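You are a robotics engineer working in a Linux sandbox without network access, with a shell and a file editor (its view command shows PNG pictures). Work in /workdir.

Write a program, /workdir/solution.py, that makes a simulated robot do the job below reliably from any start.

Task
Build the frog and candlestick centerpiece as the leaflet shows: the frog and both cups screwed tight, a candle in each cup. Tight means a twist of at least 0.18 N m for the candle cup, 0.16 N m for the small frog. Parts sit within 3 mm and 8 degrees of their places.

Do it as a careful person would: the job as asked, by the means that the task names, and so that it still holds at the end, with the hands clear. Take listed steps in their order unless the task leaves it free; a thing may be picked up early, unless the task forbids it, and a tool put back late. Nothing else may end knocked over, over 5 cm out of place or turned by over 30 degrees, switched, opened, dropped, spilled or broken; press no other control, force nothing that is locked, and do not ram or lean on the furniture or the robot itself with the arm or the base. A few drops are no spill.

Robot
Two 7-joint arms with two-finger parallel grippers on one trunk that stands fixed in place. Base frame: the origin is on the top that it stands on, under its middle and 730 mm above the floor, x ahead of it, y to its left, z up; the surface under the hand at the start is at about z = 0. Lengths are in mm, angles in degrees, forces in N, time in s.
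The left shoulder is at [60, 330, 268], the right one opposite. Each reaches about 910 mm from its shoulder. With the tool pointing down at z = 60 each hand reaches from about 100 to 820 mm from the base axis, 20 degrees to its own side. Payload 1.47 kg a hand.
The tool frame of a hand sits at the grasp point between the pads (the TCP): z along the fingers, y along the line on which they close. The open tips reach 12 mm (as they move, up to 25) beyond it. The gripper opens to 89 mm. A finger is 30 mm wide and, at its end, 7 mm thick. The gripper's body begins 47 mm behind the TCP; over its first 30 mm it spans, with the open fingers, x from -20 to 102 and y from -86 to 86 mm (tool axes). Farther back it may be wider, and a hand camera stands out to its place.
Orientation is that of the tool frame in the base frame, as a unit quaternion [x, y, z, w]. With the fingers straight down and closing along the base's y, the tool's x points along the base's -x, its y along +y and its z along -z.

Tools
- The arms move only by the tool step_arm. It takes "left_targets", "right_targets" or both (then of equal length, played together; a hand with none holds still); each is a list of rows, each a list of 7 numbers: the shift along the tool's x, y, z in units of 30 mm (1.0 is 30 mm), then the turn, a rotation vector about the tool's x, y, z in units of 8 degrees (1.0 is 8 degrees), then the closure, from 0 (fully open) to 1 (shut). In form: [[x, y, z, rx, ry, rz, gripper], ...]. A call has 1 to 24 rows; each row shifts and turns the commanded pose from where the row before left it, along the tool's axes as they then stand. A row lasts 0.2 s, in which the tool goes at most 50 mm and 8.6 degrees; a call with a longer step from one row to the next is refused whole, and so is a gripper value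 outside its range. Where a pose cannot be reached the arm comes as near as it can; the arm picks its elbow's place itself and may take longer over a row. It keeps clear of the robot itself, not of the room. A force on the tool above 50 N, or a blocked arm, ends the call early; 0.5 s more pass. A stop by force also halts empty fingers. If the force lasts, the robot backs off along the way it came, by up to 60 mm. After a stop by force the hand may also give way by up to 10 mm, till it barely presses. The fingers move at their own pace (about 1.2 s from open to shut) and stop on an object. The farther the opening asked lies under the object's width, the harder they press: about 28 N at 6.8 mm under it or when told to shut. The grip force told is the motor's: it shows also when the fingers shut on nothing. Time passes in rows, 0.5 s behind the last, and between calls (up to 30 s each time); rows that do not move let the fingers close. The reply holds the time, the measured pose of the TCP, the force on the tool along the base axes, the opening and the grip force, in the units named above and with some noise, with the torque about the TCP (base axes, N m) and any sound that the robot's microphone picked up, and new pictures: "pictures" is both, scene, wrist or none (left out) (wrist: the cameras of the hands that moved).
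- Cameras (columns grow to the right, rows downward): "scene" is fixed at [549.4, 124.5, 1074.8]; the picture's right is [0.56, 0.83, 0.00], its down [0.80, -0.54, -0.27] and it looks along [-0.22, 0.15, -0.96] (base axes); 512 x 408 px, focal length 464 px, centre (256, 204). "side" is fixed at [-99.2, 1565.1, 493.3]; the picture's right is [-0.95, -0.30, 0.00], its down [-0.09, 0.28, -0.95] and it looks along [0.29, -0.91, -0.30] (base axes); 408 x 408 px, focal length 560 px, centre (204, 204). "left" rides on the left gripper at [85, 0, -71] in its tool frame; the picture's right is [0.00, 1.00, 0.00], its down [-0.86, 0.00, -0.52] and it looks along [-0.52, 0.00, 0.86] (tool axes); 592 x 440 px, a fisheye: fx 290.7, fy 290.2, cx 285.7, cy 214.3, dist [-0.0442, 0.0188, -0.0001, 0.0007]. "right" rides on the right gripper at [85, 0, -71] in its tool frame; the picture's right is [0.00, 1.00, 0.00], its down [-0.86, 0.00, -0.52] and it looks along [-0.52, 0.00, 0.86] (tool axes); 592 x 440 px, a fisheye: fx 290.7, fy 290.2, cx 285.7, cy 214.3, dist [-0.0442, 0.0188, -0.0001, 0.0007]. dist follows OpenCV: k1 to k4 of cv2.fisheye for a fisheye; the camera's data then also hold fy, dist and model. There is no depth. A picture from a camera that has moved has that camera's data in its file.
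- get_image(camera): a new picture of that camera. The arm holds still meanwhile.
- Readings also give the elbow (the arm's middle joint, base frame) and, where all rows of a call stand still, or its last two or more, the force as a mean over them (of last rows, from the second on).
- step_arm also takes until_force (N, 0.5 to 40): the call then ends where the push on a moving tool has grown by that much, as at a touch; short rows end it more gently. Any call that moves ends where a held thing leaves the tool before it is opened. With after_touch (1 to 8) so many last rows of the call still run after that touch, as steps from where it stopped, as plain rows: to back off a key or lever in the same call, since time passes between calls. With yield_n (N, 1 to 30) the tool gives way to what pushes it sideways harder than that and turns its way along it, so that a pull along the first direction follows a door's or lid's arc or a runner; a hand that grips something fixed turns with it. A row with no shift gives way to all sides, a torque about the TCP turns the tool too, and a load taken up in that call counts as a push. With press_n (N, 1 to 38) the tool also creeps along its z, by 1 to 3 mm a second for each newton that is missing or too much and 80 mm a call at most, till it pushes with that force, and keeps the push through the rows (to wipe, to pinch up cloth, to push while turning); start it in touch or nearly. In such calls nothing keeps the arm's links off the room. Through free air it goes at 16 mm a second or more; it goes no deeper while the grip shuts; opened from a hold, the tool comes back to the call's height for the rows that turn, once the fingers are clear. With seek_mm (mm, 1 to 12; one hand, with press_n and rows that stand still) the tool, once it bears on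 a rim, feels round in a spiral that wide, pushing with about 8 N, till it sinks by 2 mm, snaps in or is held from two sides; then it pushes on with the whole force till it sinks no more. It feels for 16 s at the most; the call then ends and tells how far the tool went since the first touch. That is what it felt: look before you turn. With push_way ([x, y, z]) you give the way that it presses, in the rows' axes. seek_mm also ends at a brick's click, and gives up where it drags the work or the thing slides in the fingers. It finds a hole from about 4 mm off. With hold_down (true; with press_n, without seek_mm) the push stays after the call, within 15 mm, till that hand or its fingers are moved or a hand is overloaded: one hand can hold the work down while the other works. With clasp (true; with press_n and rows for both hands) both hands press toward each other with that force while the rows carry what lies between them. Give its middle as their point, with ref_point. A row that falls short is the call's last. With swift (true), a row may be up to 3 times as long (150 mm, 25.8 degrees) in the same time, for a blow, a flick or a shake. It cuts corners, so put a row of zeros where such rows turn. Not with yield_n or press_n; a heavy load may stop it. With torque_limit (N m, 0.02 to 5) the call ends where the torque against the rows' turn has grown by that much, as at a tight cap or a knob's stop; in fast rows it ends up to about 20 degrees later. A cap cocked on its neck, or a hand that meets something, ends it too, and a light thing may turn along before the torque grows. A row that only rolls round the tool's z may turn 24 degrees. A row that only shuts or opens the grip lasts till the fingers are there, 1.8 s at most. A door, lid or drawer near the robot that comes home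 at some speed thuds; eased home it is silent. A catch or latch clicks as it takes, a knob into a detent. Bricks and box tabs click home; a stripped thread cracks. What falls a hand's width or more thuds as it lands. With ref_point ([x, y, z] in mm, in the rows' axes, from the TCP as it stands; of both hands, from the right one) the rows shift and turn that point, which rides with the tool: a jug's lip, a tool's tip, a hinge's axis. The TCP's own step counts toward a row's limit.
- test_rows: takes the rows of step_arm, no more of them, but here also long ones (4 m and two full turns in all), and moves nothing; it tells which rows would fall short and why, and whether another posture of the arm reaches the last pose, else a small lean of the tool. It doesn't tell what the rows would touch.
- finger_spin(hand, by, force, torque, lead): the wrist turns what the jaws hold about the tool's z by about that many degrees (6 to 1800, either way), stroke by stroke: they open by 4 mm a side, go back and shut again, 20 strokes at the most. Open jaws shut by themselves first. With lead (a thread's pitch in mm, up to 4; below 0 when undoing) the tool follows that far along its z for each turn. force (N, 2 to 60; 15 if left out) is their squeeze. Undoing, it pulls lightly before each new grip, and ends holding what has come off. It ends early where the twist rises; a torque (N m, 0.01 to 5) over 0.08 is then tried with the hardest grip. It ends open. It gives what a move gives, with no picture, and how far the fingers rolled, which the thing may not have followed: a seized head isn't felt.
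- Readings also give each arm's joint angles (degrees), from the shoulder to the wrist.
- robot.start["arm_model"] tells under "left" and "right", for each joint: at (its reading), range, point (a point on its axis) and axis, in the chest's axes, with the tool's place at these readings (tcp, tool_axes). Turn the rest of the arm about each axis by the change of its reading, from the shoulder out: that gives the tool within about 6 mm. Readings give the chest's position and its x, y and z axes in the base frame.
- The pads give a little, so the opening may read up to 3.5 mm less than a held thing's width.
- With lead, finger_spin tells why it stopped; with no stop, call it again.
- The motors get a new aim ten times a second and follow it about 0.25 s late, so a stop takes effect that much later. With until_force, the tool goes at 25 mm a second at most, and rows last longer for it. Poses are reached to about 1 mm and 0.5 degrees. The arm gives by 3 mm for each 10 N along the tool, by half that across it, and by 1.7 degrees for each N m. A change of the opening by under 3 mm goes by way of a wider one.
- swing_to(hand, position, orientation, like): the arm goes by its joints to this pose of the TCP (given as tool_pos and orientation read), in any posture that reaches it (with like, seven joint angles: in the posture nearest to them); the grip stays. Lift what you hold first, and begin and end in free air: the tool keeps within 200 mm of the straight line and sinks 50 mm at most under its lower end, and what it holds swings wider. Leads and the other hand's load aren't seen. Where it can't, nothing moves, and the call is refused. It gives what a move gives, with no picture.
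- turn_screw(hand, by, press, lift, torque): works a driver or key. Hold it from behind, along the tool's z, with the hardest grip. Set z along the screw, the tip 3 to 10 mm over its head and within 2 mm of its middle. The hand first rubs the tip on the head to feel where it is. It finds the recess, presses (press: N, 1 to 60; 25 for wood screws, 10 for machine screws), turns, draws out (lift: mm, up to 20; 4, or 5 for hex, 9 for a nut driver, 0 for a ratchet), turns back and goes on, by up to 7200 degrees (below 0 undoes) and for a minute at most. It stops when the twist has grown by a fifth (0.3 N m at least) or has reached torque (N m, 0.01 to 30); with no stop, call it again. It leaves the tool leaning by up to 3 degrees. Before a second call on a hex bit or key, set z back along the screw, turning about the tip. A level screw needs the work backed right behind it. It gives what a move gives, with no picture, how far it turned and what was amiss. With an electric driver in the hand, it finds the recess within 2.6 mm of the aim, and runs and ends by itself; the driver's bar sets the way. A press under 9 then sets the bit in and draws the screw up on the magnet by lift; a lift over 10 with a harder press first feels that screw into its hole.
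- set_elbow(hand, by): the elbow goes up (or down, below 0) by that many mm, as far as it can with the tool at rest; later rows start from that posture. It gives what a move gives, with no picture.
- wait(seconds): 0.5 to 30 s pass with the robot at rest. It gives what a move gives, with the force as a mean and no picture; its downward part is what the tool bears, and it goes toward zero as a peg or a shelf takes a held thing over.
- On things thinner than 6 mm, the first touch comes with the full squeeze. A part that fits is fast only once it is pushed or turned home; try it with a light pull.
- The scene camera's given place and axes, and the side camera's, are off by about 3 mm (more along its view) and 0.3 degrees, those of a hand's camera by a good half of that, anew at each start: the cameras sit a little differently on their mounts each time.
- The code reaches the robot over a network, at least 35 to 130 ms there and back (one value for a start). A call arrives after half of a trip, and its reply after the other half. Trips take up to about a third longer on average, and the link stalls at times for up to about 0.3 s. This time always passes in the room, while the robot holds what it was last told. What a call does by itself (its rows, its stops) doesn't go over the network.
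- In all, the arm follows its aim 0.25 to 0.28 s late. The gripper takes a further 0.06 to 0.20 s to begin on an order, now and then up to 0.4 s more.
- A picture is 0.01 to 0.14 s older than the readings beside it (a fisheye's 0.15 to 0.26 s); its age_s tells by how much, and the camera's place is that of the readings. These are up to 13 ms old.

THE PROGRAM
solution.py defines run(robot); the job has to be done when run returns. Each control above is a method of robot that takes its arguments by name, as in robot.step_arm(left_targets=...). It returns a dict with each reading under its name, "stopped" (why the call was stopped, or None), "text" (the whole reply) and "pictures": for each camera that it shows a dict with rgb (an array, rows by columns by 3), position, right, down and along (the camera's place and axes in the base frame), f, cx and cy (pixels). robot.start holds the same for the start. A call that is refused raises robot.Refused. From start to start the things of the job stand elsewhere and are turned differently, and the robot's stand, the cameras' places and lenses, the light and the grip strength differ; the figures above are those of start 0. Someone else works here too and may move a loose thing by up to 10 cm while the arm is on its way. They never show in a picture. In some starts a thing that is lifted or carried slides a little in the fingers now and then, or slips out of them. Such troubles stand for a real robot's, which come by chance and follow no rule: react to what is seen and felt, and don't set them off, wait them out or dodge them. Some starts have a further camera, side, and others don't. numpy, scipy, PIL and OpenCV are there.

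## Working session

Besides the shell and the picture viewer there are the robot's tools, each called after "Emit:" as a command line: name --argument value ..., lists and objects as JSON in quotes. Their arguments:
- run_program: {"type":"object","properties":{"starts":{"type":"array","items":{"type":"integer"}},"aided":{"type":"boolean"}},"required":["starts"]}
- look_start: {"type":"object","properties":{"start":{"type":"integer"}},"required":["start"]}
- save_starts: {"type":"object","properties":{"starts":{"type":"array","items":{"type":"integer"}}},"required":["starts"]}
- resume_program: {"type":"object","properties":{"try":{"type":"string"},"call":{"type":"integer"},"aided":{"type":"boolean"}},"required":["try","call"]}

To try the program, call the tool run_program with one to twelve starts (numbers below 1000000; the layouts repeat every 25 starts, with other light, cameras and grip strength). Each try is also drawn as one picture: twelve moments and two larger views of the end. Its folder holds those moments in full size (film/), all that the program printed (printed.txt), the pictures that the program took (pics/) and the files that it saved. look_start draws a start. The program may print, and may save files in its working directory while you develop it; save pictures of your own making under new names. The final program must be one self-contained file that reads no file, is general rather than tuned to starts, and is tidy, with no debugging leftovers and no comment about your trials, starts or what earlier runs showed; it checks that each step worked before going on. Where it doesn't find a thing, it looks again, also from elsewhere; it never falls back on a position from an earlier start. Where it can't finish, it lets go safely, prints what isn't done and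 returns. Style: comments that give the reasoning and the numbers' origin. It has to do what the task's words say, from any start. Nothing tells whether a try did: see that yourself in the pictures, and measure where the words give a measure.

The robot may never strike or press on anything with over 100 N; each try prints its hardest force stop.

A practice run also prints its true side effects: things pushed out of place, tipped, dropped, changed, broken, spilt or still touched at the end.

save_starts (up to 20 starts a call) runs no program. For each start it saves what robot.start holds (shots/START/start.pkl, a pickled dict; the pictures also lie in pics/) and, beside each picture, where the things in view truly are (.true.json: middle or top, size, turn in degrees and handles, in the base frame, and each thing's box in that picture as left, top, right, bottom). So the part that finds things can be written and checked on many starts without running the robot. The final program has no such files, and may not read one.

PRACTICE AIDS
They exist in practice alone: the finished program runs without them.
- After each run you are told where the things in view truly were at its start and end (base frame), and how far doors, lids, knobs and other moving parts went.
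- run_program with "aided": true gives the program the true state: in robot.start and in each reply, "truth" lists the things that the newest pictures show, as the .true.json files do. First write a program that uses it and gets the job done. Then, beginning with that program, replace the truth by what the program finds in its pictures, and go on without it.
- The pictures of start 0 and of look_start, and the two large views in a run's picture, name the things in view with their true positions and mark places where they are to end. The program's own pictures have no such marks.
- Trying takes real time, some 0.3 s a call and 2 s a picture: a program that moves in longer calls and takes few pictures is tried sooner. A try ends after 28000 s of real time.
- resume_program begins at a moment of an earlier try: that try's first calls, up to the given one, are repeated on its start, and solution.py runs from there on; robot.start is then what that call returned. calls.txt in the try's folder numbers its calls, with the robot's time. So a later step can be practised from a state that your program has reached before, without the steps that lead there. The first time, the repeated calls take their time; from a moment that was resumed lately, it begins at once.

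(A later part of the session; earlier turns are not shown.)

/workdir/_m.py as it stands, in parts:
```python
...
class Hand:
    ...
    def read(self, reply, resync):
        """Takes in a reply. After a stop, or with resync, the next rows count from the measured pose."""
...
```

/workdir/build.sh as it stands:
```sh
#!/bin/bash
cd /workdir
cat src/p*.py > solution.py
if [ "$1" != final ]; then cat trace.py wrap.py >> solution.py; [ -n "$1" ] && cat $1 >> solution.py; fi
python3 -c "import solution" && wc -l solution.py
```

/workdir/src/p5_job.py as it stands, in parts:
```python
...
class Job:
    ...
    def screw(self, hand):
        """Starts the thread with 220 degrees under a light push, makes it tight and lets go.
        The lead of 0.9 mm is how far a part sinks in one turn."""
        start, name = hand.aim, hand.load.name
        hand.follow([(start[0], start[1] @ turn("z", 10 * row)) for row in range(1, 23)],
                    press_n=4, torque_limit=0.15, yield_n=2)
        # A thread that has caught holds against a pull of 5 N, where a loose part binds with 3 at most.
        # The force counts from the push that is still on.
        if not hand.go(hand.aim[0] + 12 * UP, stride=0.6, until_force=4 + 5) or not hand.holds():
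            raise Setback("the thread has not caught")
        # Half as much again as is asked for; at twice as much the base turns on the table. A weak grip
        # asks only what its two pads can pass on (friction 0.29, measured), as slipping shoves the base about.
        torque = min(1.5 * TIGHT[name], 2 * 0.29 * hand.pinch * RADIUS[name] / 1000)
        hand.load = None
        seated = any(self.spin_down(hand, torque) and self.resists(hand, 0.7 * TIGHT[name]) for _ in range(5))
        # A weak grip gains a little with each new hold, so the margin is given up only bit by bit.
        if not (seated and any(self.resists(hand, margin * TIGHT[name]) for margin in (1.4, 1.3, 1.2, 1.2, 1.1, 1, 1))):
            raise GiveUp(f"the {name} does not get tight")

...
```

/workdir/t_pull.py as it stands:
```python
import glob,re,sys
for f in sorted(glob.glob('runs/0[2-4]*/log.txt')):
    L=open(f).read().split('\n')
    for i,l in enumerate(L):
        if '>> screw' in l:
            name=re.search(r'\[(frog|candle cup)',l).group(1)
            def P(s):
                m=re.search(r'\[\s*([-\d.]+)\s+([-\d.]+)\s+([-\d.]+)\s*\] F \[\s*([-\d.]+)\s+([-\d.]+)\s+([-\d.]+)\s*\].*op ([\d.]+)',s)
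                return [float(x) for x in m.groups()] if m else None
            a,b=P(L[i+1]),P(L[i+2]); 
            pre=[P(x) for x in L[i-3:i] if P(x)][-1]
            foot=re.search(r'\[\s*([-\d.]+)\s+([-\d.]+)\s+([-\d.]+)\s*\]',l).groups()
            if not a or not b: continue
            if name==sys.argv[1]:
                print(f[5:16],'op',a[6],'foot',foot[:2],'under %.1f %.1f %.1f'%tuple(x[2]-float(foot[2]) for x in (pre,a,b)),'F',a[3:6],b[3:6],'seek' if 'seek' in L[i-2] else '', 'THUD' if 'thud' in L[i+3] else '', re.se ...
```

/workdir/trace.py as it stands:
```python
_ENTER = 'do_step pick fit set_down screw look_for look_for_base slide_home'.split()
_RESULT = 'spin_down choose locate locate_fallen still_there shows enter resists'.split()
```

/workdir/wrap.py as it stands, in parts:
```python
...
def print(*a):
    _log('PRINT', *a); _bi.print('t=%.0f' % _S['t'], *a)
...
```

Emit:
run_program --starts '[68,56,52,51,47,66,46,33]' --aided true

```text
start 68: the program ran to its end; ended at 251 s after 142 calls; force stops 0; side effects: none; picture: runs/044_start68/film.png
truly, at the start (base frame, mm): three-rod base middle [384.0, -380.0, 90.0], turned -71.0 degrees; round foot middle [154.0, -265.0, 9.0], turned 156.0 degrees; ball bead middle [251.0, -574.0, 15.0], turned -64.0 degrees; vase spindle middle [312.0, 37.0, 26.0], turned 43.0 degrees; spacer ring middle [214.0, -119.0, 5.0], turned 113.0 degrees; spool spindle middle [185.0, -35.0, 15.0], turned -7.0 degrees; drip pan middle [94.0, -592.0, 6.0], turned 33.0 degrees; finial foot middle [98.0, -434.0, 9.0], turned -99.0 degrees; tapered stem middle [455.0, -133.0, 11.0], turned 64.0 degrees; finial collar middle [115.0, -66.0, 5.0], turned 124.0 degrees; finial ball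 middle [500.0, -674.0, 25.0], turned -22.0 degrees; round foot middle [352.0, -639.0, 9.0], turned 53.0 degrees; vase spindle middle [389.0, -730.0, 26.0], turned -121.0 degrees; ball bead middle [249.0, -514.0, 15.0], turned 178.0 degrees; drip pan middle [5.0, -645.0, 6.0], turned 17.0 degrees; short candle middle [186.0, -657.0, 44.0], turned 142.0 degrees
truly, at the end (base frame, mm): three-rod base middle [380.0, -381.0, 90.0], turned -70.0 degrees; round foot middle [154.0, -265.0, 9.0], turned 156.0 degrees; ball bead middle [251.0, -574.0, 15.0], turned -64.0 degrees; vase spindle middle [312.0, 37.0, 26.0], turned 43.0 degrees; spacer ring middle [214.0, -119.0, 5.0], turned 113.0 degrees; spool spindle middle [185.0, -35.0, 15.0], turned -7.0 degrees; drip pan middle [94.0, -592.0, 6.0], turned 33.0 degrees; finial foot middle [98.0, -434.0, 9.0], turned -99.0 degrees; tapered stem middle [455.0, -133.0, 11.0], turned 64.0 degrees; finial collar middle [115.0, -66.0, 5.0], turned 124.0 degrees; finial ball middle [500.0, -674.0, 25.0], turned -22.0 degrees; round foot middle [352.0, -639.0, 9.0], turned 53.0 degrees; vase spindle middle [389.0, -730.0, 26.0], turned -121.0 degrees; ball bead middle [249.0, -514.0, 15.0], turned 178.0 degrees; drip pan middle [5.0, -645.0, 6.0], turned 17.0 degrees; short candle middle [186.0, -657.0, 44.0], turned 142.0 degrees

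start 56: the program ran to its end; ended at 245 s after 145 calls; force stops 0; side effects: none; picture: runs/044_start56/film.png
truly, at the start (base frame, mm): three-rod base middle [338.0, -423.0, 90.0], turned -90.0 degrees; round foot middle [465.0, -67.0, 9.0], turned -19.0 degrees; ball bead middle [508.0, -716.0, 15.0], turned 127.0 degrees; vase spindle middle [446.0, -209.0, 26.0], turned -130.0 degrees; spacer ring middle [254.0, -111.0, 5.0], turned 124.0 degrees; spool spindle middle [355.0, -146.0, 15.0], turned 43.0 degrees; drip pan middle [327.0, -707.0, 6.0], turned -38.0 degrees; finial foot middle [232.0, -800.0, 9.0], turned 4.0 degrees; tapered stem middle [105.0, -201.0, 11.0], turned -43.0 degrees; finial collar middle [240.0, -327.0, 5.0], turned -84.0 degrees; finial ball middle [75.0, -800.0, 25.0], turned -117.0 degrees; round foot middle [79.0, -590.0, 9.0], turned 51.0 degrees; vase spindle middle [448.0, -524.0, 26.0], turned -4.0 degrees; ball bead middle [69.0, -114.0, 15.0], turned 57.0 degrees; drip pan middle [231.0, -558.0, 6.0], turned -11.0 degrees; short candle middle [364.0, -632.0, 44.0], turned -106.0 degrees
truly, at the end (base frame, mm): three-rod base middle [333.0, -423.0, 90.0], turned -89.0 degrees; round foot middle [465.0, -67.0, 9.0], turned -19.0 degrees; ball bead middle [508.0, -716.0, 15.0], turned 127.0 degrees; vase spindle middle [446.0, -209.0, 26.0], turned -130.0 degrees; spacer ring middle [254.0, -111.0, 5.0], turned 124.0 degrees; spool spindle middle [355.0, -146.0, 15.0], turned 43.0 degrees; drip pan middle [327.0, -707.0, 6.0], turned -38.0 degrees; finial foot middle [232.0, -800.0, 9.0], turned 4.0 degrees; tapered stem middle [105.0, -201.0, 11.0], turned -43.0 degrees; finial collar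 middle [240.0, -327.0, 5.0], turned -84.0 degrees; finial ball middle [75.0, -800.0, 25.0], turned -117.0 degrees; round foot middle [79.0, -590.0, 9.0], turned 51.0 degrees; vase spindle middle [448.0, -524.0, 26.0], turned -4.0 degrees; ball bead middle [69.0, -114.0, 15.0], turned 57.0 degrees; drip pan middle [231.0, -558.0, 6.0], turned -11.0 degrees; short candle middle [364.0, -632.0, 44.0], turned -106.0 degrees
t=178 candle cup: something has been moved

start 52: the program ran to its end; ended at 274 s after 140 calls; force stops 0; side effects: none; picture: runs/044_start52/film.png
truly, at the start (base frame, mm): three-rod base middle [346.0, 8.0, 90.0], turned -94.0 degrees; round foot middle [248.0, 291.0, 9.0], turned 36.0 degrees; ball bead middle [480.0, -278.0, 15.0], turned 70.0 degrees; vase spindle middle [250.0, 36.0, 26.0], turned -129.0 degrees; spacer ring middle [213.0, -279.0, 5.0], turned 22.0 degrees; spool spindle middle [412.0, 253.0, 15.0], turned -87.0 degrees; drip pan middle [525.0, -345.0, 6.0], turned 92.0 degrees; finial foot middle [133.0, -402.0, 9.0], turned 97.0 degrees; tapered stem middle [171.0, 94.0, 11.0], turned 5.0 degrees; finial collar middle [37.0, 128.0, 5.0], turned -15.0 degrees; finial ball middle [392.0, -231.0, 25.0], turned -154.0 degrees; round foot middle [192.0, -177.0, 9.0], turned -119.0 degrees; vase spindle middle [302.0, -268.0, 26.0], turned -35.0 degrees; ball bead middle [470.0, 239.0, 15.0], turned 142.0 degrees; drip pan middle [103.0, 53.0, 6.0], turned 14.0 degrees; short candle middle [215.0, -399.0, 44.0], turned 61.0 degrees
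truly, at the end (base frame, mm): three-rod base middle [344.0, 4.0, 90.0], turned -94.0 degrees; round foot middle [248.0, 291.0, 9.0], turned 36.0 degrees; ball bead middle [480.0, -278.0, 15.0], turned 70.0 degrees; vase spindle middle [250.0, 36.0, 26.0], turned -129.0 degrees; spacer ring middle [213.0, -279.0, 5.0], turned 22.0 degrees; spool spindle middle [412.0, 253.0, 15.0], turned -87.0 degrees; drip pan middle [525.0, -345.0, 6.0], turned 92.0 degrees; finial foot middle [133.0, -402.0, 9.0], turned 97.0 degrees; tapered stem middle [171.0, 94.0, 11.0], turned 5.0 degrees; finial collar middle [37.0, 128.0, 5.0], turned -15.0 degrees; finial ball middle [392.0, -231.0, 25.0], turned -154.0 degrees; round foot middle [192.0, -177.0, 9.0], turned -119.0 degrees; vase spindle middle [302.0, -268.0, 26.0], turned -35.0 degrees; ball bead middle [470.0, 239.0, 15.0], turned 142.0 degrees; drip pan middle [103.0, 53.0, 6.0], turned 14.0 degrees; short candle middle [215.0, -399.0, 44.0], turned 61.0 degrees

start 51: the program ran to its end; ended at 242 s after 140 calls; force stops 0; side effects: none; picture: runs/044_start51/film.png
truly, at the start (base frame, mm): three-rod base middle [321.0, -129.0, 90.0], turned 90.0 degrees; round foot middle [143.0, 113.0, 9.0], turned 4.0 degrees; ball bead middle [213.0, -72.0, 15.0], turned -166.0 degrees; vase spindle middle [290.0, 151.0, 26.0], turned -145.0 degrees; spacer ring middle [85.0, -116.0, 5.0], turned 85.0 degrees; spool spindle middle [355.0, 124.0, 15.0], turned 122.0 degrees; drip pan middle [261.0, -383.0, 6.0], turned 54.0 degrees; finial foot middle [439.0, -217.0, 9.0], turned 108.0 degrees; tapered stem middle [203.0, 34.0, 11.0], turned -68.0 degrees; finial collar middle [370.0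, 227.0, 5.0], turned 79.0 degrees; finial ball middle [219.0, -488.0, 25.0], turned -118.0 degrees; round foot middle [78.0, -548.0, 9.0], turned 23.0 degrees; vase spindle middle [395.0, -531.0, 26.0], turned -175.0 degrees; ball bead middle [280.0, 284.0, 15.0], turned -84.0 degrees; drip pan middle [413.0, -296.0, 6.0], turned 98.0 degrees; short candle middle [156.0, -277.0, 44.0], turned 11.0 degrees
truly, at the end (base frame, mm): three-rod base middle [318.0, -131.0, 90.0], turned 89.0 degrees; round foot middle [143.0, 113.0, 9.0], turned 4.0 degrees; ball bead middle [213.0, -72.0, 15.0], turned -166.0 degrees; vase spindle middle [290.0, 151.0, 26.0], turned -145.0 degrees; spacer ring middle [85.0, -116.0, 5.0], turned 85.0 degrees; spool spindle middle [355.0, 124.0, 15.0], turned 122.0 degrees; drip pan middle [261.0, -383.0, 6.0], turned 54.0 degrees; finial foot middle [439.0, -217.0, 9.0], turned 108.0 degrees; tapered stem middle [203.0, 34.0, 11.0], turned -68.0 degrees; finial collar middle [370.0, 227.0, 5.0], turned 79.0 degrees; finial ball middle [219.0, -488.0, 25.0], turned -118.0 degrees; round foot middle [78.0, -548.0, 9.0], turned 23.0 degrees; vase spindle middle [395.0, -531.0, 26.0], turned -175.0 degrees; ball bead middle [280.0, 284.0, 15.0], turned -84.0 degrees; drip pan middle [413.0, -296.0, 6.0], turned 98.0 degrees; short candle middle [156.0, -277.0, 44.0], turned 11.0 degrees

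start 47: the program ran to its end; ended at 237 s after 112 calls; force stops 0; side effects: none; picture: runs/044_start47/film.png
truly, at the start (base frame, mm): three-rod base middle [420.0, -155.0, 90.0], turned -84.0 degrees; round foot middle [129.0, 34.0, 9.0], turned 174.0 degrees; ball bead middle [520.0, -482.0, 15.0], turned 10.0 degrees; vase spindle middle [292.0, 78.0, 26.0], turned 108.0 degrees; spacer ring middle [467.0, 61.0, 5.0], turned -103.0 degrees; spool spindle middle [493.0, 211.0, 15.0], turned 74.0 degrees; drip pan middle [154.0, -559.0, 6.0], turned -116.0 degrees; finial foot middle [216.0, -479.0, 9.0], turned -1.0 degrees; tapered stem middle [208.0, -29.0, 11.0], turned 176.0 degrees; finial collar middle [127.0, -112.0, 5.0], turned -118.0 degrees; finial ball middle [392.0, -422.0, 25.0], turned -135.0 degrees; round foot middle [131.0, -418.0, 9.0], turned 11.0 degrees; vase spindle middle [208.0, -324.0, 26.0], turned -80.0 degrees; ball bead middle [559.0, 130.0, 15.0], turned 19.0 degrees; drip pan middle [293.0, -461.0, 6.0], turned 26.0 degrees; short candle middle [268.0, -282.0, 44.0], turned -162.0 degrees
truly, at the end (base frame, mm): three-rod base middle [415.0, -156.0, 90.0], turned -84.0 degrees; round foot middle [129.0, 34.0, 9.0], turned 174.0 degrees; ball bead middle [520.0, -482.0, 15.0], turned 10.0 degrees; vase spindle middle [292.0, 78.0, 26.0], turned 108.0 degrees; spacer ring middle [467.0, 61.0, 5.0], turned -103.0 degrees; spool spindle middle [493.0, 211.0, 15.0], turned 74.0 degrees; drip pan middle [154.0, -559.0, 6.0], turned -116.0 degrees; finial foot middle [216.0, -479.0, 9.0], turned -1.0 degrees; tapered stem middle [208.0, -29.0, 11.0], turned 176.0 degrees; finial collar middle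 [127.0, -112.0, 5.0], turned -118.0 degrees; finial ball middle [392.0, -422.0, 25.0], turned -135.0 degrees; round foot middle [131.0, -418.0, 9.0], turned 11.0 degrees; vase spindle middle [208.0, -324.0, 26.0], turned -80.0 degrees; ball bead middle [559.0, 130.0, 15.0], turned 19.0 degrees; drip pan middle [293.0, -461.0, 6.0], turned 26.0 degrees; short candle middle [268.0, -282.0, 44.0], turned -162.0 degrees

start 66: the program ran to its end; ended at 289 s after 160 calls; force stops 0; side effects: none; picture: runs/044_start66/film.png
truly, at the start (base frame, mm): three-rod base middle [358.0, 119.0, 90.0], turned -86.0 degrees; round foot middle [121.0, 517.0, 9.0], turned 14.0 degrees; ball bead middle [518.0, -260.0, 15.0], turned -176.0 degrees; vase spindle middle [432.0, 421.0, 26.0], turned 125.0 degrees; spacer ring middle [207.0, 144.0, 5.0], turned 119.0 degrees; spool spindle middle [252.0, 348.0, 15.0], turned -89.0 degrees; drip pan middle [360.0, -131.0, 6.0], turned 98.0 degrees; finial foot middle [246.0, 68.0, 9.0], turned 110.0 degrees; tapered stem middle [260.0, 267.0, 11.0], turned -5.0 degrees; finial collar middle [226.0, 468.0, 5.0], turned 169.0 degrees; finial ball middle [149.0, -166.0, 25.0], turned -97.0 degrees; round foot middle [114.0, -27.0, 9.0], turned -170.0 degrees; vase spindle middle [523.0, -109.0, 26.0], turned -48.0 degrees; ball bead middle [398.0, 565.0, 15.0], turned 62.0 degrees; drip pan middle [109.0, 104.0, 6.0], turned -122.0 degrees; short candle middle [388.0, -66.0, 44.0], turned -34.0 degrees
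truly, at the end (base frame, mm): three-rod base middle [354.0, 114.0, 90.0], turned -86.0 degrees; round foot middle [121.0, 517.0, 9.0], turned 14.0 degrees; ball bead middle [518.0, -260.0, 15.0], turned -176.0 degrees; vase spindle middle [432.0, 421.0, 26.0], turned 125.0 degrees; spacer ring middle [207.0, 144.0, 5.0], turned 119.0 degrees; spool spindle middle [252.0, 348.0, 15.0], turned -89.0 degrees; drip pan middle [360.0, -131.0, 6.0], turned 98.0 degrees; finial foot middle [246.0, 68.0, 9.0], turned 110.0 degrees; tapered stem middle [260.0, 267.0, 11.0], turned -5.0 degrees; finial collar middle [226.0, 468.0, 5.0], turned 169.0 degrees; finial ball middle [149.0, -166.0, 25.0], turned -97.0 degrees; round foot middle [114.0, -27.0, 9.0], turned -170.0 degrees; vase spindle middle [523.0, -109.0, 26.0], turned -48.0 degrees; ball bead middle [398.0, 565.0, 15.0], turned 62.0 degrees; drip pan middle [109.0, 104.0, 6.0], turned -122.0 degrees; short candle middle [388.0, -66.0, 44.0], turned -34.0 degrees
t=142 frog: the frog is not where it was

start 46: the program ran to its end; ended at 238 s after 118 calls; force stops 0; side effects: none; picture: runs/044_start46/film.png
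truly, at the start (base frame, mm): three-rod base middle [350.0, 65.0, 90.0], turned -90.0 degrees; round foot middle [318.0, 434.0, 9.0], turned 167.0 degrees; ball bead middle [153.0, -256.0, 15.0], turned 16.0 degrees; vase spindle middle [491.0, 382.0, 26.0], turned -114.0 degrees; spacer ring middle [207.0, -95.0, 5.0], turned -146.0 degrees; spool spindle middle [250.0, 245.0, 15.0], turned -110.0 degrees; drip pan middle [108.0, 160.0, 6.0], turned -174.0 degrees; finial foot middle [95.0, -160.0, 9.0], turned 177.0 degrees; tapered stem middle [236.0, 178.0, 11.0], turned 39.0 degrees; finial collar middle [163.0, 324.0, 5.0], turned 105.0 degrees; finial ball middle [381.0, -278.0, 25.0], turned 174.0 degrees; round foot middle [471.0, -212.0, 9.0], turned 110.0 degrees; vase spindle middle [259.0, -25.0, 26.0], turned -117.0 degrees; ball bead middle [447.0, 94.0, 15.0], turned 132.0 degrees; drip pan middle [192.0, 103.0, 6.0], turned 28.0 degrees; short candle middle [305.0, -205.0, 44.0], turned -28.0 degrees
truly, at the end (base frame, mm): three-rod base middle [346.0, 68.0, 90.0], turned -89.0 degrees; round foot middle [318.0, 434.0, 9.0], turned 167.0 degrees; ball bead middle [153.0, -256.0, 15.0], turned 16.0 degrees; vase spindle middle [491.0, 382.0, 26.0], turned -114.0 degrees; spacer ring middle [207.0, -95.0, 5.0], turned -146.0 degrees; spool spindle middle [250.0, 245.0, 15.0], turned -110.0 degrees; drip pan middle [108.0, 160.0, 6.0], turned -174.0 degrees; finial foot middle [95.0, -160.0, 9.0], turned 177.0 degrees; tapered stem middle [236.0, 178.0, 11.0], turned 39.0 degrees; finial collar middle [163.0, 324.0, 5.0], turned 105.0 degrees; finial ball middle [381.0, -278.0, 25.0], turned 174.0 degrees; round foot middle [471.0, -212.0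, 9.0], turned 110.0 degrees; vase spindle middle [259.0, -25.0, 26.0], turned -117.0 degrees; ball bead middle [447.0, 94.0, 15.0], turned 132.0 degrees; drip pan middle [192.0, 103.0, 6.0], turned 28.0 degrees; short candle middle [305.0, -205.0, 44.0], turned -28.0 degrees

start 33: the program ran to its end; ended at 235 s after 119 calls; force stops 0; side effects: none; picture: runs/044_start33/film.png
truly, at the start (base frame, mm): three-rod base middle [343.0, -138.0, 90.0], turned -90.0 degrees; round foot middle [119.0, 199.0, 9.0], turned -124.0 degrees; ball bead middle [261.0, -444.0, 15.0], turned -134.0 degrees; vase spindle middle [204.0, -141.0, 26.0], turned -119.0 degrees; spacer ring middle [356.0, 118.0, 5.0], turned 81.0 degrees; spool spindle middle [234.0, 62.0, 15.0], turned 37.0 degrees; drip pan middle [236.0, -247.0, 6.0], turned -1.0 degrees; finial foot middle [199.0, -349.0, 9.0], turned -40.0 degrees; tapered stem middle [269.0, 168.0, 11.0], turned -133.0 degrees; finial collar middle [605.0, 144.0, 5.0], turned -152.0 degrees; finial ball middle [463.0, -481.0, 25.0], turned 13.0 degrees; round foot middle [72.0, -453.0, 9.0], turned 153.0 degrees; vase spindle middle [435.0, -6.0, 26.0], turned 165.0 degrees; ball bead middle [166.0, -59.0, 15.0], turned 107.0 degrees; drip pan middle [95.0, 53.0, 6.0], turned 142.0 degrees; short candle middle [347.0, -416.0, 44.0], turned 26.0 degrees
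truly, at the end (base frame, mm): three-rod base middle [339.0, -142.0, 90.0], turned -90.0 degrees; round foot middle [119.0, 199.0, 9.0], turned -124.0 degrees; ball bead middle [261.0, -444.0, 15.0], turned -134.0 degrees; vase spindle middle [204.0, -141.0, 26.0], turned -119.0 degrees; spacer ring middle [356.0, 118.0, 5.0], turned 81.0 degrees; spool spindle middle [234.0, 62.0, 15.0], turned 37.0 degrees; drip pan middle [236.0, -247.0, 6.0], turned -1.0 degrees; finial foot middle [199.0, -349.0, 9.0], turned -40.0 degrees; tapered stem middle [269.0, 168.0, 11.0], turned -133.0 degrees; finial collar middle [605.0, 144.0, 5.0], turned -152.0 degrees; finial ball middle [463.0, -481.0, 25.0], turned 13.0 degrees; round foot middle [72.0, -453.0, 9.0], turned 153.0 degrees; vase spindle middle [435.0, -6.0, 26.0], turned 165.0 degrees; ball bead middle [166.0, -59.0, 15.0], turned 107.0 degrees; drip pan middle [95.0, 53.0, 6.0], turned 142.0 degrees; short candle middle [347.0, -416.0, 44.0], turned 26.0 degrees
```

```bash
cd /workdir; grep "PRINT\|thud\|Error\|set_down\|leant" runs/044*/log.txt | cut -c10-17,27-200; python3 t_pull.py frog | grep ^044; python3 t_pull.py "candle cup" | grep ^044
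```

```text
start51/ 66  103.5 >> set_down right[frog [ 7.7  0.8 27.7] 15.0] middle 
start52/ 66  105.1 >> set_down right[frog [ 7.1  0.7 27.4] 10.0] middle 
start56/ 64   87.7 >> set_down right[frog [ 8.1  1.7 28. ] 10.0] middle 
start56/111  177.9 PRINT candle cup: something has been moved
start66/ 69  109.2 >> set_down left[frog [ 9.5 -0.  26.9] 20.0] middle 
start66/ 86  141.7 PRINT frog: the frog is not where it was
start68/ 63   91.8 >> set_down right[frog [ 0.   1.5 26. ] 0.0] middle 
044_start33 op 40.5 foot ('0.6', '-0.') under 124.8 124.3 124.2 F [0.4, 3.3, 5.7] [-1.9, 0.0, 1.0] seek  row 14
044_start46 op 40.3 foot ('-0.2', '0.6') under 124.2 123.6 123.8 F [1.8, -2.7, 2.1] [-0.7, 1.4, 1.5] seek  row 14
044_start47 op 40.4 foot ('-0.2', '0.9') under 124.7 123.9 124.0 F [2.4, -0.2, 3.2] [2.3, -0.2, -0.6]   row 13
044_start51 op 40.7 foot ('-0.8', '0.5') under 124.7 124.0 123.9 F [-1.0, 2.0, 4.1] [0.2, 0.2, -0.3] seek  row 9
044_start52 op 40.2 foot ('0.4', '0.7') under 124.7 123.9 124.0 F [0.5, 3.5, 3.3] [-1.3, -1.2, -1.5] seek  row 13
044_start56 op 40.4 foot ('-0.2', '0.7') under 124.8 124.0 124.1 F [5.3, -0.2, 3.1] [-1.9, 0.6, -0.2] seek  row 13
044_start66 op 40.8 foot ('-0.2', '0.7') under 124.6 124.1 124.2 F [1.8, 4.1, 1.6] [1.5, -1.5, 0.2] seek  row 16
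044_start68 op 40.4 foot ('-0.', '0.2') under 124.9 123.8 124.0 F [1.1, 5.6, 3.8] [0.1, 3.6, 1.3] seek  row 11
044_start33 op 30.9 foot ('0.1', '0.') under 174.4 173.9 174.0 F [0.1, 2.1, 3.8] [0.0, 2.7, -4.7] seek  row 15
044_start46 op 31.2 foot ('-0.2', '0.') under 174.5 173.5 173.6 F [0.0, -1.4, 3.2] [0.4, 0.6, -0.9] seek  row 10
044_start47 op 31.3 foot ('-0.5', '0.') under 174.4 174.0 173.9 F [1.5, 2.6, 1.9] [0.1, 3.4, -7.2] seek  row 18
044_start51 op 31.2 foot ('0.2', '0.') under 175.1 173.8 174.2 F [2.1, 0.7, 3.7] [-1.9, -0.9, -1.5]   row 11
044_start52 op 31.3 foot ('-0.4', '-0.') under 174.9 174.1 174.0 F [-1.2, 1.6, 4.2] [-1.2, -1.1, -2.7]   row 18
044_start56 op 31.1 foot ('0.6', '0.') under 174.5 173.7 173.9 F [3.1, -0.5, 4.7] [0.0, 1.5, -0.5]   row 12
044_start66 op 31.3 foot ('0.', '0.') under 174.7 173.9 173.9 F [-0.1, 2.8, 4.5] [0.8, 3.8, -6.0]   row 17
044_start68 op 31.3 foot ('0.5', '0.') under 174.8 174.0 173.9 F [1.0, -0.9, 4.1] [-1.8, -0.7, -0.7] seek  row 10
```

```bash
cd /workdir; sed -i 's/hand.go(hand.aim\[0\] + 12 \* UP, stride=0.6, until_force=4 + 5)/hand.go(hand.aim[0] + 18 * UP, stride=0.8, until_force=4 + 5)/' src/p5_job.py; grep -n "until_force=4 + 5" src/p5_job.py; sed -n '/>> set_down/,/>> screw/p' runs/044_start66/log.txt | grep -v " step \| set_ " | cut -c1-200 | head -20
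```

```text
519:        if not hand.go(hand.aim[0] + 18 * UP, stride=0.8, until_force=4 + 5) or not hand.holds():
  69  109.2 >> set_down left[frog [ 9.5 -0.  26.9] 20.0] middle 
  70  109.2   = choose [324] -> Way(10.0 left goal [232.1 -40.2  28.5] yaw -65 lean 20)
  79  123.2 >> pick frog middle 
  81  128.7   = choose [54] -> Way(12.7 right goal [231.3 -39.7  25.3] yaw 139 lean 0)
  85  140.3   = locate pic27 Part(frog [231.3 -39.7] 0.00) -> False
  86  141.7 PRINT frog: the frog is not where it was
  86  141.7 >> look_for frog 
  92  151.1   = find_stray <<run_path>.Table object at 0x7f3bc2aa5fd0> (pic28, pic29, pic30) frog [230.9 -38.7 119.4] -> Part(frog [ 176.3 -104.5] 0.84)
  92  151.1 >> pick frog middle 
  93  151.1   = choose [496] -> Way(10.6 right goal [ 176.3 -104.5   25.3] yaw 93 lean 0)
  97  159.3   = locate pic31 Part(frog [ 176.3 -104.5] 0.84) -> True
 101  165.0   = still_there pic32 Part(frog [ 177.6 -105.2] 0.84) -> True
 103  167.2   mounts [ 0.94  0.91 -2.01  0.01  0.06 -0.02] [-0.62 -0.9   0.28 -0.12  0.18 -0.21]
 106  171.0 >> fit right[frog [-0.2  0.7 25.5] 0.0] (Way(13.3 right goal [357.1 118.2  85. ] yaw 156 lean 0), Way(13.2 right goal [357.2 118.2  85. ] yaw 166 lean 0), Way(13.0 right goal [357.3 118.1 
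 107  171.0   = choose (Way(13.3 right goal [357.1 118.2  85. ] yaw 156 lean 0), Way(13.2 right goal [357.2 118.2  85. ] yaw 166 lean 0), Way(13.0 right goal [357.3 118.1  85. ] yaw 176 lean 0)) -> Wa
 110  175.0   = track pic34 True Base([358.3 119.3] 93.79) 0.70 ['three-rod base [358.0, 119.0, 90.0] yaw -86.0 tilt 0']
 116  180.8   = track pic35 True Base([359.6 121.6] 93.34) 0.57 ['three-rod base [358.0, 119.0, 90.0] yaw -86.0 tilt 0']
 122  192.1   = enter right[frog [-0.2  0.7 25.5] 0.0] 128 -> True
 122  192.1 >> screw right[frog [-0.2  0.7 25.5] 0.0] 
```

```bash
cd /workdir; cat t_end.py; python3 t_end.py 041; for d in runs/041*; do echo $d $(grep "= resists" $d/log.txt | awk '{printf "%s%s ", $6, ($8=="True"?"+":"-")}'); done; ./build.sh
```

```text
from vlib import *
import sys
ims=[]
for d in sorted(glob.glob('runs/%s_*'%sys.argv[1]), key=lambda d:int(d.split('start')[1])):
    im=cv2.imread(sorted(glob.glob(d+'/film/*'))[-1])[...,::-1]
    g=cv2.GaussianBlur(im.astype(np.float32),(0,0),1.5); m=((g[...,1]>1.25*g[...,0])&(g[...,1]>1.4*g[...,2])).astype(np.uint8)
    dark=cv2.blur((g.max(2)<70).astype(np.float32),(61,61)); s=cv2.blur(m.astype(np.float32),(15,15))*(dark+0.02)
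    y,x=np.unravel_index(s.argmax(),s.shape); P=np.pad(im,((70,70),(70,70),(0,0)))[y:y+140,x:x+140]
    ims.append(lab(cv2.resize(P,None,fx=3,fy=3,interpolation=cv2.INTER_CUBIC),d[5:]))
sheet(ims,'view/s.png',4)
runs/041_start58 0.11+ 0.22+ 0.13+ 0.25+ 0.13+ 0.25- 0.23+
runs/041_start59 0.11+ 0.22+ 0.13+ 0.25+ 0.13+ 0.25+
runs/041_start60 0.11+ 0.22+ 0.13+ 0.25- 0.23+ 0.13+ 0.25- 0.23- 0.22- 0.22- 0.20- 0.18- 0.18+
runs/041_start61 0.11+ 0.22+ 0.13+ 0.25+ 0.13+ 0.25+
runs/041_start62
runs/041_start63 0.11+ 0.22+ 0.13+ 0.25- 0.23+ 0.13+ 0.25- 0.23+
runs/041_start64 0.11+ 0.22+ 0.13+ 0.25+ 0.13+ 0.25+
runs/041_start65 0.11+ 0.22+ 0.13+ 0.25+ 0.13+ 0.25+
runs/041_start66 0.11+ 0.22+ 0.13+ 0.25+ 0.13+ 0.25+
runs/041_start67 0.11+ 0.22+ 0.13+ 0.25+ 0.13+ 0.25+
runs/041_start68 0.11+ 0.22+
runs/041_start69
1851 solution.pyTraceback (most recent call last):
  File "/workdir/t_end.py", line 5, in <module>
    im=cv2.imread(sorted(glob.glob(d+'/film/*'))[-1])[...,::-1]
                  ~~~~~~~~~~~~~~~~~~~~~~~~~~~~~~^^^^
IndexError: list index out of range
```

View /workdir/view/s.png

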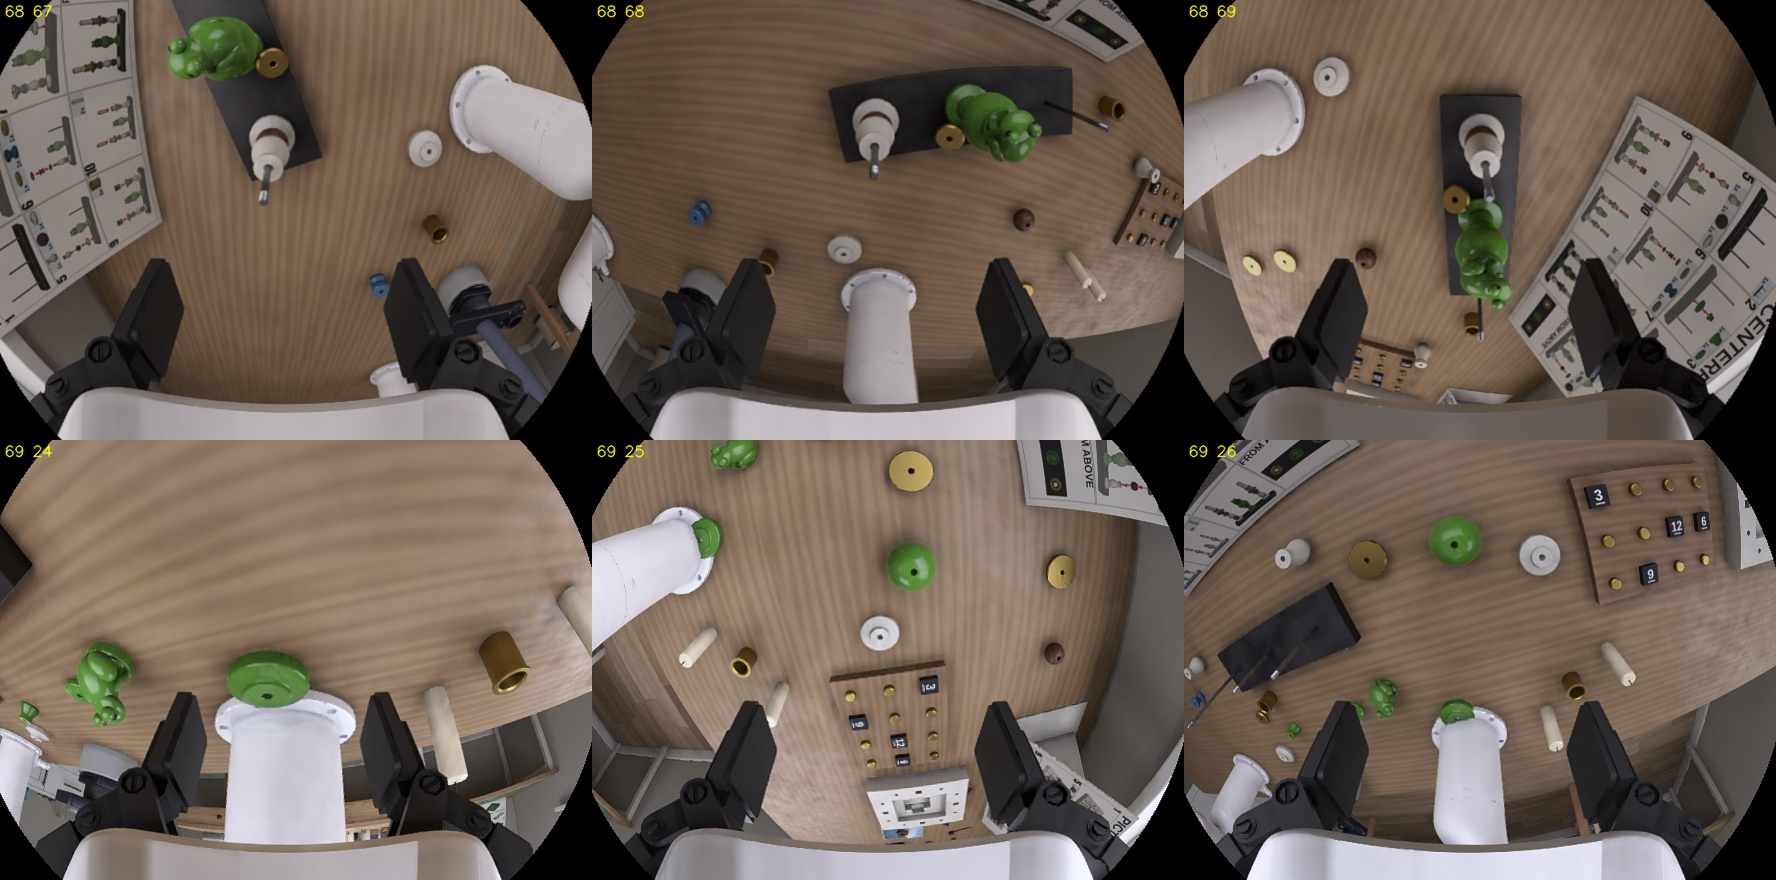

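```bash
cd /workdir; awk '/>> screw/{n++} n>=2' runs/041_start60/log.txt | awk '/>> screw/{p=1} /do_step/{p=0} p' | sed 's/stopped in row/row/; s/the commanded pose.*//; s/(right hand)//; s/(left hand)//' | cut -c1-215
```

```text
 592  976.0 >> screw right[candle cup [ 0.2  0.  30.3] 0.0] 
 593  981.1     r step n=23 press_n=4 torque_limit=0.15 yield_n=2 [342.9 -27.4 203.6] F [0.4 1.3 4. ] T0.01 op 31.0 20.9 q [ 29 115] 
 594  982.3     r step n=8 until_force=3 [342.9 -27.4 203.6] F [ 2.6  3.  -1. ] T-0.03 op 31.0 20.7 q [ 29 115] ["row 3 : the force on the tool changed by as much as was asked; 
 595 1043.8     r fing by=1800 force=15 torque=0.19809899999999997 lead=0.9 [342.8 -27.6 201. ] F [ 0.1 -0.3  0.6] T0.01 op 47.1 0.1 q [ 34 155] ['fingers rolled: 940.0', 'strokes: 6']
 595 1043.8   = spin_down right 0.20 -> False
 596 1080.7     r fing by=1800 force=15 torque=0.19809899999999997 lead=0.9 [342.2 -27.5 199.1] F [ 0.2  0.3 -0.7] T0.00 op 46.8 0.1 q [26 60] ['fingers rolled: 323.0', 'strokes: 4', 'stopped: the twist at the wrist
 596 1080.7   = spin_down right 0.20 -> True
 597 1082.0     r step n=1 [342.2 -27.5 199.2] F [-1.1 -0.8  1.6] T-0.02 op 31.2 21.1 q [26 60] 
 598 1082.9     r step n=20 torque_limit=0.146 [342.2 -27.5 199.1] F [-0.2  0.3  0.8] T-0.19 op 31.2 21.1 q [26 60] ['row 2 : the torque grew by the amount asked; 
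 599 1084.1     r step n=1 [342.2 -27.5 199.1] F [0.  0.  0.5] T0.03 op 47.0 0.1 q [26 60] 
 599 1084.1   = resists right 0.13 -> True
 600 1085.5     r step n=1 [342.2 -27.5 199.2] F [ 0.6 -0.6  0. ] T-0.05 op 31.2 20.7 q [26 60] 
 601 1092.8     r step n=20 torque_limit=0.302 [342.5 -27.5 198.9] F [1.  2.1 0.3] T0.15 op 31.2 21.4 q [28 80] 
 602 1094.0     r step n=1 [342.5 -27.5 198.9] F [0.2 0.6 0.3] T-0.02 op 47.1 0.1 q [28 80] 
 602 1094.0   = resists right 0.25 -> False
 603 1095.2     r step n=1 [342.5 -27.5 199. ] F [ 1.1  3.5 -0.1] T0.01 op 31.3 21.6 q [28 80] 
 604 1099.1     r step n=20 torque_limit=0.23399999999999999 [342.6 -27.4 198.8] F [ 0.9  0.5 -0.6] T0.03 op 31.3 20.7 q [29 90] ['row 12 : the torque grew by the amount asked; 
 605 1100.5     r step n=1 [342.6 -27.4 198.7] F [-0.2 -0.2 -0.4] T0.00 op 46.8 0.1 q [29 90] 
 605 1100.5   = resists right 0.23 -> True
 606 1102.2     r step n=6 [344.  -27.4 270.4] F [-0.1  0.1 -0.5] T0.01 op 46.8 0.0 q [27 89] 
 608 1103.1     r step n=1 [345.  -27.9 270.2] F [-0.4 -0.1 -1.2] T-0.01 op 46.8 0.0 q [27 89] 
 608 1103.1   = track pic111 True Base([ 339.4 -133.1] 88.04) 0.65 ['three-rod base [340.0, -133.0, 90.0] yaw -92.0 tilt 0']
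 632 1137.1 >> screw right[candle cup [ 0.3 -0.  31.2] 0.0] 
 633 1142.2     r step n=23 press_n=4 torque_limit=0.15 yield_n=2 [ 336.  -238.3  166.4] F [-0.5 -0.8  3.5] T0.06 op 31.4 21.0 q [37 98] 
 634 1143.5     r step n=8 until_force=3 [ 335.9 -238.3  166.4] F [-1.1  0.3 -0.4] T-0.06 op 31.4 20.8 q [37 98] ["row 4 : the force on the tool changed by as much as was asked; 
 635 1205.9     r fing by=1800 force=15 torque=0.199056 lead=0.9 [ 336.2 -237.8  163.7] F [ 0.3  0.2 -0.6] T0.05 op 45.4 0.0 q [ 44 172] ['fingers rolled: 980.0', 'strokes: 6']
 635 1205.9   = spin_down right 0.20 -> False
 636 1240.8     r fing by=1800 force=15 torque=0.199056 lead=0.9 [ 336.3 -237.9  163.1] F [-0.8  0.2  0.1] T-0.01 op 45.9 0.1 q [13 36] ['fingers rolled: 258.0', 'strokes: 4', 'stopped: the twist at the wrist rose t
 636 1240.8   = spin_down right 0.20 -> True
 637 1242.0     r step n=1 [ 336.3 -237.9  163.2] F [0.8 0.9 0.3] T0.02 op 31.2 21.4 q [13 36] 
 638 1242.9     r step n=20 torque_limit=0.126 [ 336.3 -237.9  163.1] F [-0.5  0.7 -0.6] T-0.12 op 31.2 21.0 q [13 36] ['row 2 : the torque grew by the amount asked; 
 639 1244.1     r step n=1 [ 336.3 -237.9  163.1] F [-0.4 -0.3  0.1] T0.01 op 45.9 0.1 q [13 36] 
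 639 1244.1   = resists right 0.13 -> True
 640 1245.5     r step n=1 [ 336.3 -237.9  163.1] F [0.  0.8 0.4] T-0.01 op 31.1 21.1 q [13 36] 
 641 1251.6     r step n=20 torque_limit=0.262 [ 336.6 -238.4  162.9] F [ 1.5 -4.9 -0.5] T0.19 op 31.1 20.5 q [17 54] 
 642 1253.2     r step n=1 [ 336.6 -238.3  162.9] F [-0.1  0.1 -0.2] T-0.01 op 45.9 0.0 q [17 54] 
 642 1253.2   = resists right 0.25 -> False
 643 1254.4     r step n=1 [ 336.6 -238.4  163. ] F [ 0.2 -0.4  1.2] T-0.03 op 31.1 21.1 q [17 54] 
 644 1261.7     r step n=20 torque_limit=0.264 [ 336.3 -238.5  162.7] F [-0.4 -2.6  0.1] T0.08 op 31.1 21.2 q [21 72] 
 645 1262.9     r step n=1 [ 336.2 -238.5  163.9] F [ 0.5 -0.1  0.4] T-0.01 op 46.2 0.0 q [21 72] 
 645 1262.9   = resists right 0.23 -> False
 646 1264.1     r step n=1 [ 336.1 -238.6  163.9] F [-0.2 -1.1 -0.7] T-0.02 op 31.0 21.4 q [21 72] 
 647 1272.6     r step n=20 torque_limit=0.236 [ 335.8 -238.2  163.2] F [0.7 0.1 0.5] T0.15 op 31.0 20.7 q [25 89] 
 648 1274.5     r step n=1 [ 335.7 -238.   164.2] F [-0.1  0.   0. ] T0.00 op 45.7 0.1 q [25 90] 
 648 1274.5   = resists right 0.22 -> False
 649 1275.7     r step n=1 [ 335.7 -238.   163.8] F [-0.6  1.2  0. ] T0.05 op 31.3 20.8 q [25 90] 
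 650 1282.6     r step n=20 torque_limit=0.216 [ 335.8 -237.6  162.6] F [1.  0.6 0.1] T0.14 op 31.3 21.1 q [ 29 107] 
 651 1284.6     r step n=1 [ 336.2 -237.4  163. ] F [-0.2 -0.4 -0.8] T0.00 op 45.8 0.0 q [ 29 107] 
 651 1284.6   = resists right 0.22 -> False
 652 1285.9     r step n=1 [ 335.9 -237.4  163. ] F [-0.7 -0.1 -0.3] T-0.05 op 31.2 20.8 q [ 29 107] 
 653 1293.3     r step n=20 torque_limit=0.248 [ 335.8 -237.8  162.8] F [-3.1  1.6  0.8] T0.12 op 31.2 20.8 q [ 32 124] 
 654 1294.5     r step n=1 [ 336.8 -238.1  162.8] F [ 0.5 -0.3  0.8] T0.00 op 46.0 0.0 q [ 32 124] 
 654 1294.5   = resists right 0.20 -> False
 655 1296.4     r step n=7 [ 336.2 -238.1  162.9] F [-0.4 -0.1 -0.3] T0.05 op 46.0 0.0 q [22 80] 
 656 1297.8     r step n=1 [ 335.9 -238.   162.6] F [ 0.   0.4 -0.6] T-0.07 op 31.0 21.1 q [23 81] 
 657 1306.0     r step n=20 torque_limit=0.25 [ 335.8 -238.4  162.1] F [-2.8  0.4  0.8] T0.11 op 31.0 21.0 q [27 98] 
 658 1306.9     r step n=1 [ 336.3 -238.   162.5] F [0.1 0.1 0. ] T0.01 op 46.1 0.0 q [27 98] 
 658 1306.9   = resists right 0.18 -> False
 659 1308.3     r step n=1 [ 335.8 -238.   162.4] F [-2.9  0.5  0.6] T-0.01 op 31.2 21.0 q [27 98] 
 660 1314.6     r step n=20 torque_limit=0.19 [ 335.4 -239.2  162.7] F [-1.1  0.6  0.5] T-0.10 op 31.2 20.7 q [ 29 111] ['row 15 : the torque grew by the amount asked; 
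 661 1315.7     r step n=1 [ 335.5 -239.2  162.7] F [-0.3  0.   0.2] T0.04 op 45.8 0.1 q [ 29 111] 
 661 1315.7   = resists right 0.18 -> True
 662 1317.5     r step n=6 [ 335.9 -239.9  230.2] F [ 0.1 -0.4  0.5] T-0.03 op 45.8 0.0 q [ 25 111] 
 664 1318.6     r step n=2 [ 336.5 -239.1  279.1] F [ 0.1 -0.2  0.7] T0.01 op 45.8 0.1 q [ 24 111] 
 664 1318.6   = track pic116 True Base([ 339.2 -131.7] 88.11) 0.55 ['three-rod base [339.0, -133.0, 90.0] yaw -92.0 tilt 0']
```

```bash
cd /workdir; python3 - <<'E'
import glob,re,numpy as np
G={}
for f in sorted(glob.glob('runs/*/log.txt')):
    v=[float(m.group(2)) for m in re.finditer(r'op ([\d.]+) ([\d.]+) q',open(f).read()) if float(m.group(1))>15 and float(m.group(2))>16]
    if len(v)>8: G[int(f.split('start')[1].split('/')[0])]=np.median(v)
print(len(G),sorted((float(v),k) for k,v in G.items())[:22], max(G.values()))
E
cat exp_weak.py; ls runs | sed -n '/^03[1-9]/p' | tr '\n' ' '
```

```text
69 [(19.7, 46), (19.8, 51), (19.8, 57), (20.7, 58), (20.7, 66), (20.8, 60), (20.8, 63), (21.65, 56), (21.8, 14), (22.8, 61), (23.7, 9), (24.9, 5), (25.6, 2), (25.8, 54), (26.7, 42), (26.8, 25), (27.3, 4), (27.4, 20), (27.4, 62), (27.45, 33), (27.5, 16), (27.5, 18)] 28.0
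def _yaw(hand): return bearing(hand.axes[:, 0])
def _turn(hand, step, count, rest=0, **o):
    s = hand.aim; y0 = _yaw(hand)
    poses = [(s[0], s[1] @ turn('z', step * row)) for row in range(1, count + 1)]
    rows = hand.rows(poses + [poses[-1]] * rest)
    reply = hand.robot.step_arm(**{hand.side + '_targets': rows}, pictures='none', **o)
    hand.aim = poses[-1]; hand.read(reply, resync='press_n' in o or 'yield_n' in o)
    _log('     turned %.2f of %.1f  T %.2f  lag %.2f %s' % (wrap(y0 - _yaw(hand)), step * count, _S['tq'], wrap(_yaw(hand) - bearing(hand.aim[1][:, 0])), 'STOP' if hand.stopped else ''))
    return hand.stopped
def _rewind(hand, op):
    hand.fingers(op)
    need = 110 - hand.twist
    if need > 90: _turn(hand, -need / np.ceil(need / 20), int(np.ceil(need / 20)), 2)
def _sc(s, hand):
    start, name = hand.aim, hand.load.name
    hand.follow([(start[0], start[1] @ turn("z", 10 * row)) for row in range(1, 23)], press_n=4, torque_limit=0.15, yield_n=2)
    if not hand.go(hand.aim[0] + 8 * UP, stride=1, until_force=LIGHT_TOUCH) or not hand.holds():
        raise Setback("the thread has not caught")
    hand.load = None
    reply = s.robot.finger_spin(hand=hand.side, by=900, force=15, lead=0.9); hand.read(reply, True); hand.open_to(hand.opening)
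    op = hand.opening
    _log('PHASE A')
    seated = False
    for k in range(5):
        _rewind(hand, op); hand.fingers(0)
        for j in range(12):
            _turn(hand, 3, 5)
            if abs(_S['tq']) > 0.1: seated = True; break
        if seated: break
    _log('PHASE B rest')
    for j in range(4): _turn(hand, 0, 2)
    _log('slow')
    for j in range(8): _turn(hand, 1, 2)
    _log('rest')
    for j in range(5): _turn(hand, 0, 2)
    for speed, count in ((1, 10), (2, 10), (4, 8), (8, 5)):
        for limit in (0.18, 0.22, 0.27):
            _log('SPEED', speed, 'limit', limit)
            _rewind(hand, op); hand.fingers(0); _turn(hand, 0, 2)
            _turn(hand, speed, count, torque_limit=limit)
            for j in range(2): _turn(hand, 0, 2)
    for speed in (2, 5):
        _log('FREE SLIP', speed)
        _rewind(hand, op); hand.fingers(0)
        for j in range(8): _turn(hand, speed, 3)
    for torque in (0.2, 0.22, 0.24, 0.2, 0.22, 0.24):
        _rewind(hand, op)
        reply = s.robot.finger_spin(hand=hand.side, by=200, force=15, torque=torque, lead=0.1); hand.read(reply, True); hand.open_to(hand.opening)
        _log(reply['text'].split('\n')[-4:])
    hand.fingers(op)
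Job.screw = _sc
def _exp(robot):
    job = Job(robot); job.survey()
    try:
        for name, rod in STEPS:
            if rod == 'short' and name != 'candle': job.do_step(name, rod)
    except (GiveUp, Setback) as e: print('Stopped', e)
    job.stand_clear()
def run(robot):
    try: _exp(_Robot(robot))
    except Exception: _log(_tb.format_exc()); raise
036_start46 037_start10 037_start14 037_start46 038_start38 039_start10 
```

```bash
cd /workdir; python3 - <<'E'
import glob,re,numpy as np
B=[]
for f in sorted(glob.glob('runs/04[01]*/log.txt')):
    L=open(f).read().split('\n'); out=[]
    for i,l in enumerate(L):
        if '>> screw' in l: out.append('|')
        if '= resists' in l:
            s=L[i-2]; b=float(re.search(r'T([-\d.]+)',L[i-3]).group(1)); B.append(b)
            row=re.search(r'row (\d+)',s)
            out.append('%.2f@%s>%s'%(float(re.search(r'torque_limit=([\d.]+)',s).group(1)),row.group(1) if row else 'x',re.search(r'T([-\d.]+)',s).group(1)))
            g=re.search(r'op [\d.]+ ([\d.]+)',s).group(1)
    if len(out)>1: print(f[14:16],g,' '.join(out).replace('0.','.'))
print(np.mean(B),np.std(B))
E
```

```text
14 21.3 | .11@2>-.23 .19@2>-.18 | .13@2>-.09 .22@3>-.01 | .13@2>-.14 .22@3>-.12
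43 28.1 | .11@2>-.11 .19@2>-.19 | .13@2>-.16 .22@2>-.18 | .13@3>-.24 .22@3>-.13
46 19.9 | .11@2>-.14 .19@3>-.11 | .13@2>-.09 .22@3>-.17 | .13@2>-.12 .22@4>-.03
49 27.9 | .11@2>-.12 .19@3>-.24 | .13@2>-.07 .22@3>-.14 | .13@3>-.16 .22@3>-.13
50 27.6 | .11@2>-.27 .19@3>-.32 | .13@2>-.23 .22@2>-.18 | .13@2>-.11 .22@3>-.09
51 19.7 | .11@2>-.12 .19@3>-.17 | .13@3>-.15 .22@5>-.03 | .13@2>-.08 .22@3>-.19
52 27.6 | .11@2>-.22 .19@3>.02 | .13@2>-.25 .22@3>-.02 | .13@3>-.12 .22@3>-.21
53 27.5 | .11@2>-.08 .19@3>-.24 | .13@2>-.20 .22@3>-.25 | .13@2>-.15 .22@2>-.15
54 26.3 | .11@2>-.11 .19@3>.00 | .13@3>-.23 .22@3>-.19 | .13@2>-.14 .22@3>-.17
55 27.9 | .11@3>-.14 .19@x>.28 .19@3>-.28 | .13@2>-.23 .22@3>-.25 | .13@2>-.13 .22@2>-.20
56 21.8 | .11@2>-.12 .19@3>-.25 | .13@3>-.10 .22@x>.18 .22@x>.13 .22@15>-.15 | .13@3>-.13 .22@6>-.02
57 19.2 | .11@2>-.11 .19@3>-.11 | .13@3>.07 .22@18>-.18 | .13@2>-.13 .22@7>.01
58 21.1 | .13@2>-.10 .25@3>-.25 | .15@3>-.20 .25@3>.02 | .13@2>.00 .25@x>.16 .25@3>-.20
59 27.8 | .16@2>-.15 .24@3>-.20 | .13@2>-.07 .27@3>-.06 | .17@3>-.12 .30@3>-.25
60 20.7 | .12@2>-.14 .22@3>-.17 | .15@2>-.19 .30@x>.15 .23@12>.03 | .13@2>-.12 .26@x>.19 .26@x>.08 .24@x>.15 .22@x>.14 .25@x>.12 .25@x>.11 .19@15>-.10
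61 23.3 | .11@2>-.09 .26@4>-.19 | .13@3>-.12 .25@19>-.14 | .13@2>.04 .25@3>-.17
63 20.9 | .12@3>-.09 .22@2>-.18 | .13@3>-.20 .25@x>.11 .24@18>-.14 | .13@2>.01 .25@x>-.01 .28@4>.05
64 27.8 | .13@2>-.12 .22@2>-.08 | .13@2>-.21 .25@3>-.20 | .17@2>-.16 .30@3>-.16
65 27.9 | .11@2>-.12 .23@3>-.16 | .16@2>-.17 .25@3>-.22 | .13@2>-.10 .25@3>-.14
66 21.0 | .11@2>-.12 .22@3>-.20 | .15@2>-.15 .27@19>-.14 | .13@2>-.10 .25@3>-.22
67 27.7 | .11@2>-.01 .25@3>-.15 | .13@2>-.04 .25@3>-.14 | .13@2>-.09 .25@3>-.19
68 27.3 | .11@2>-.20 .22@3>-.19
-0.002553191489361702 0.047271724793915657
```

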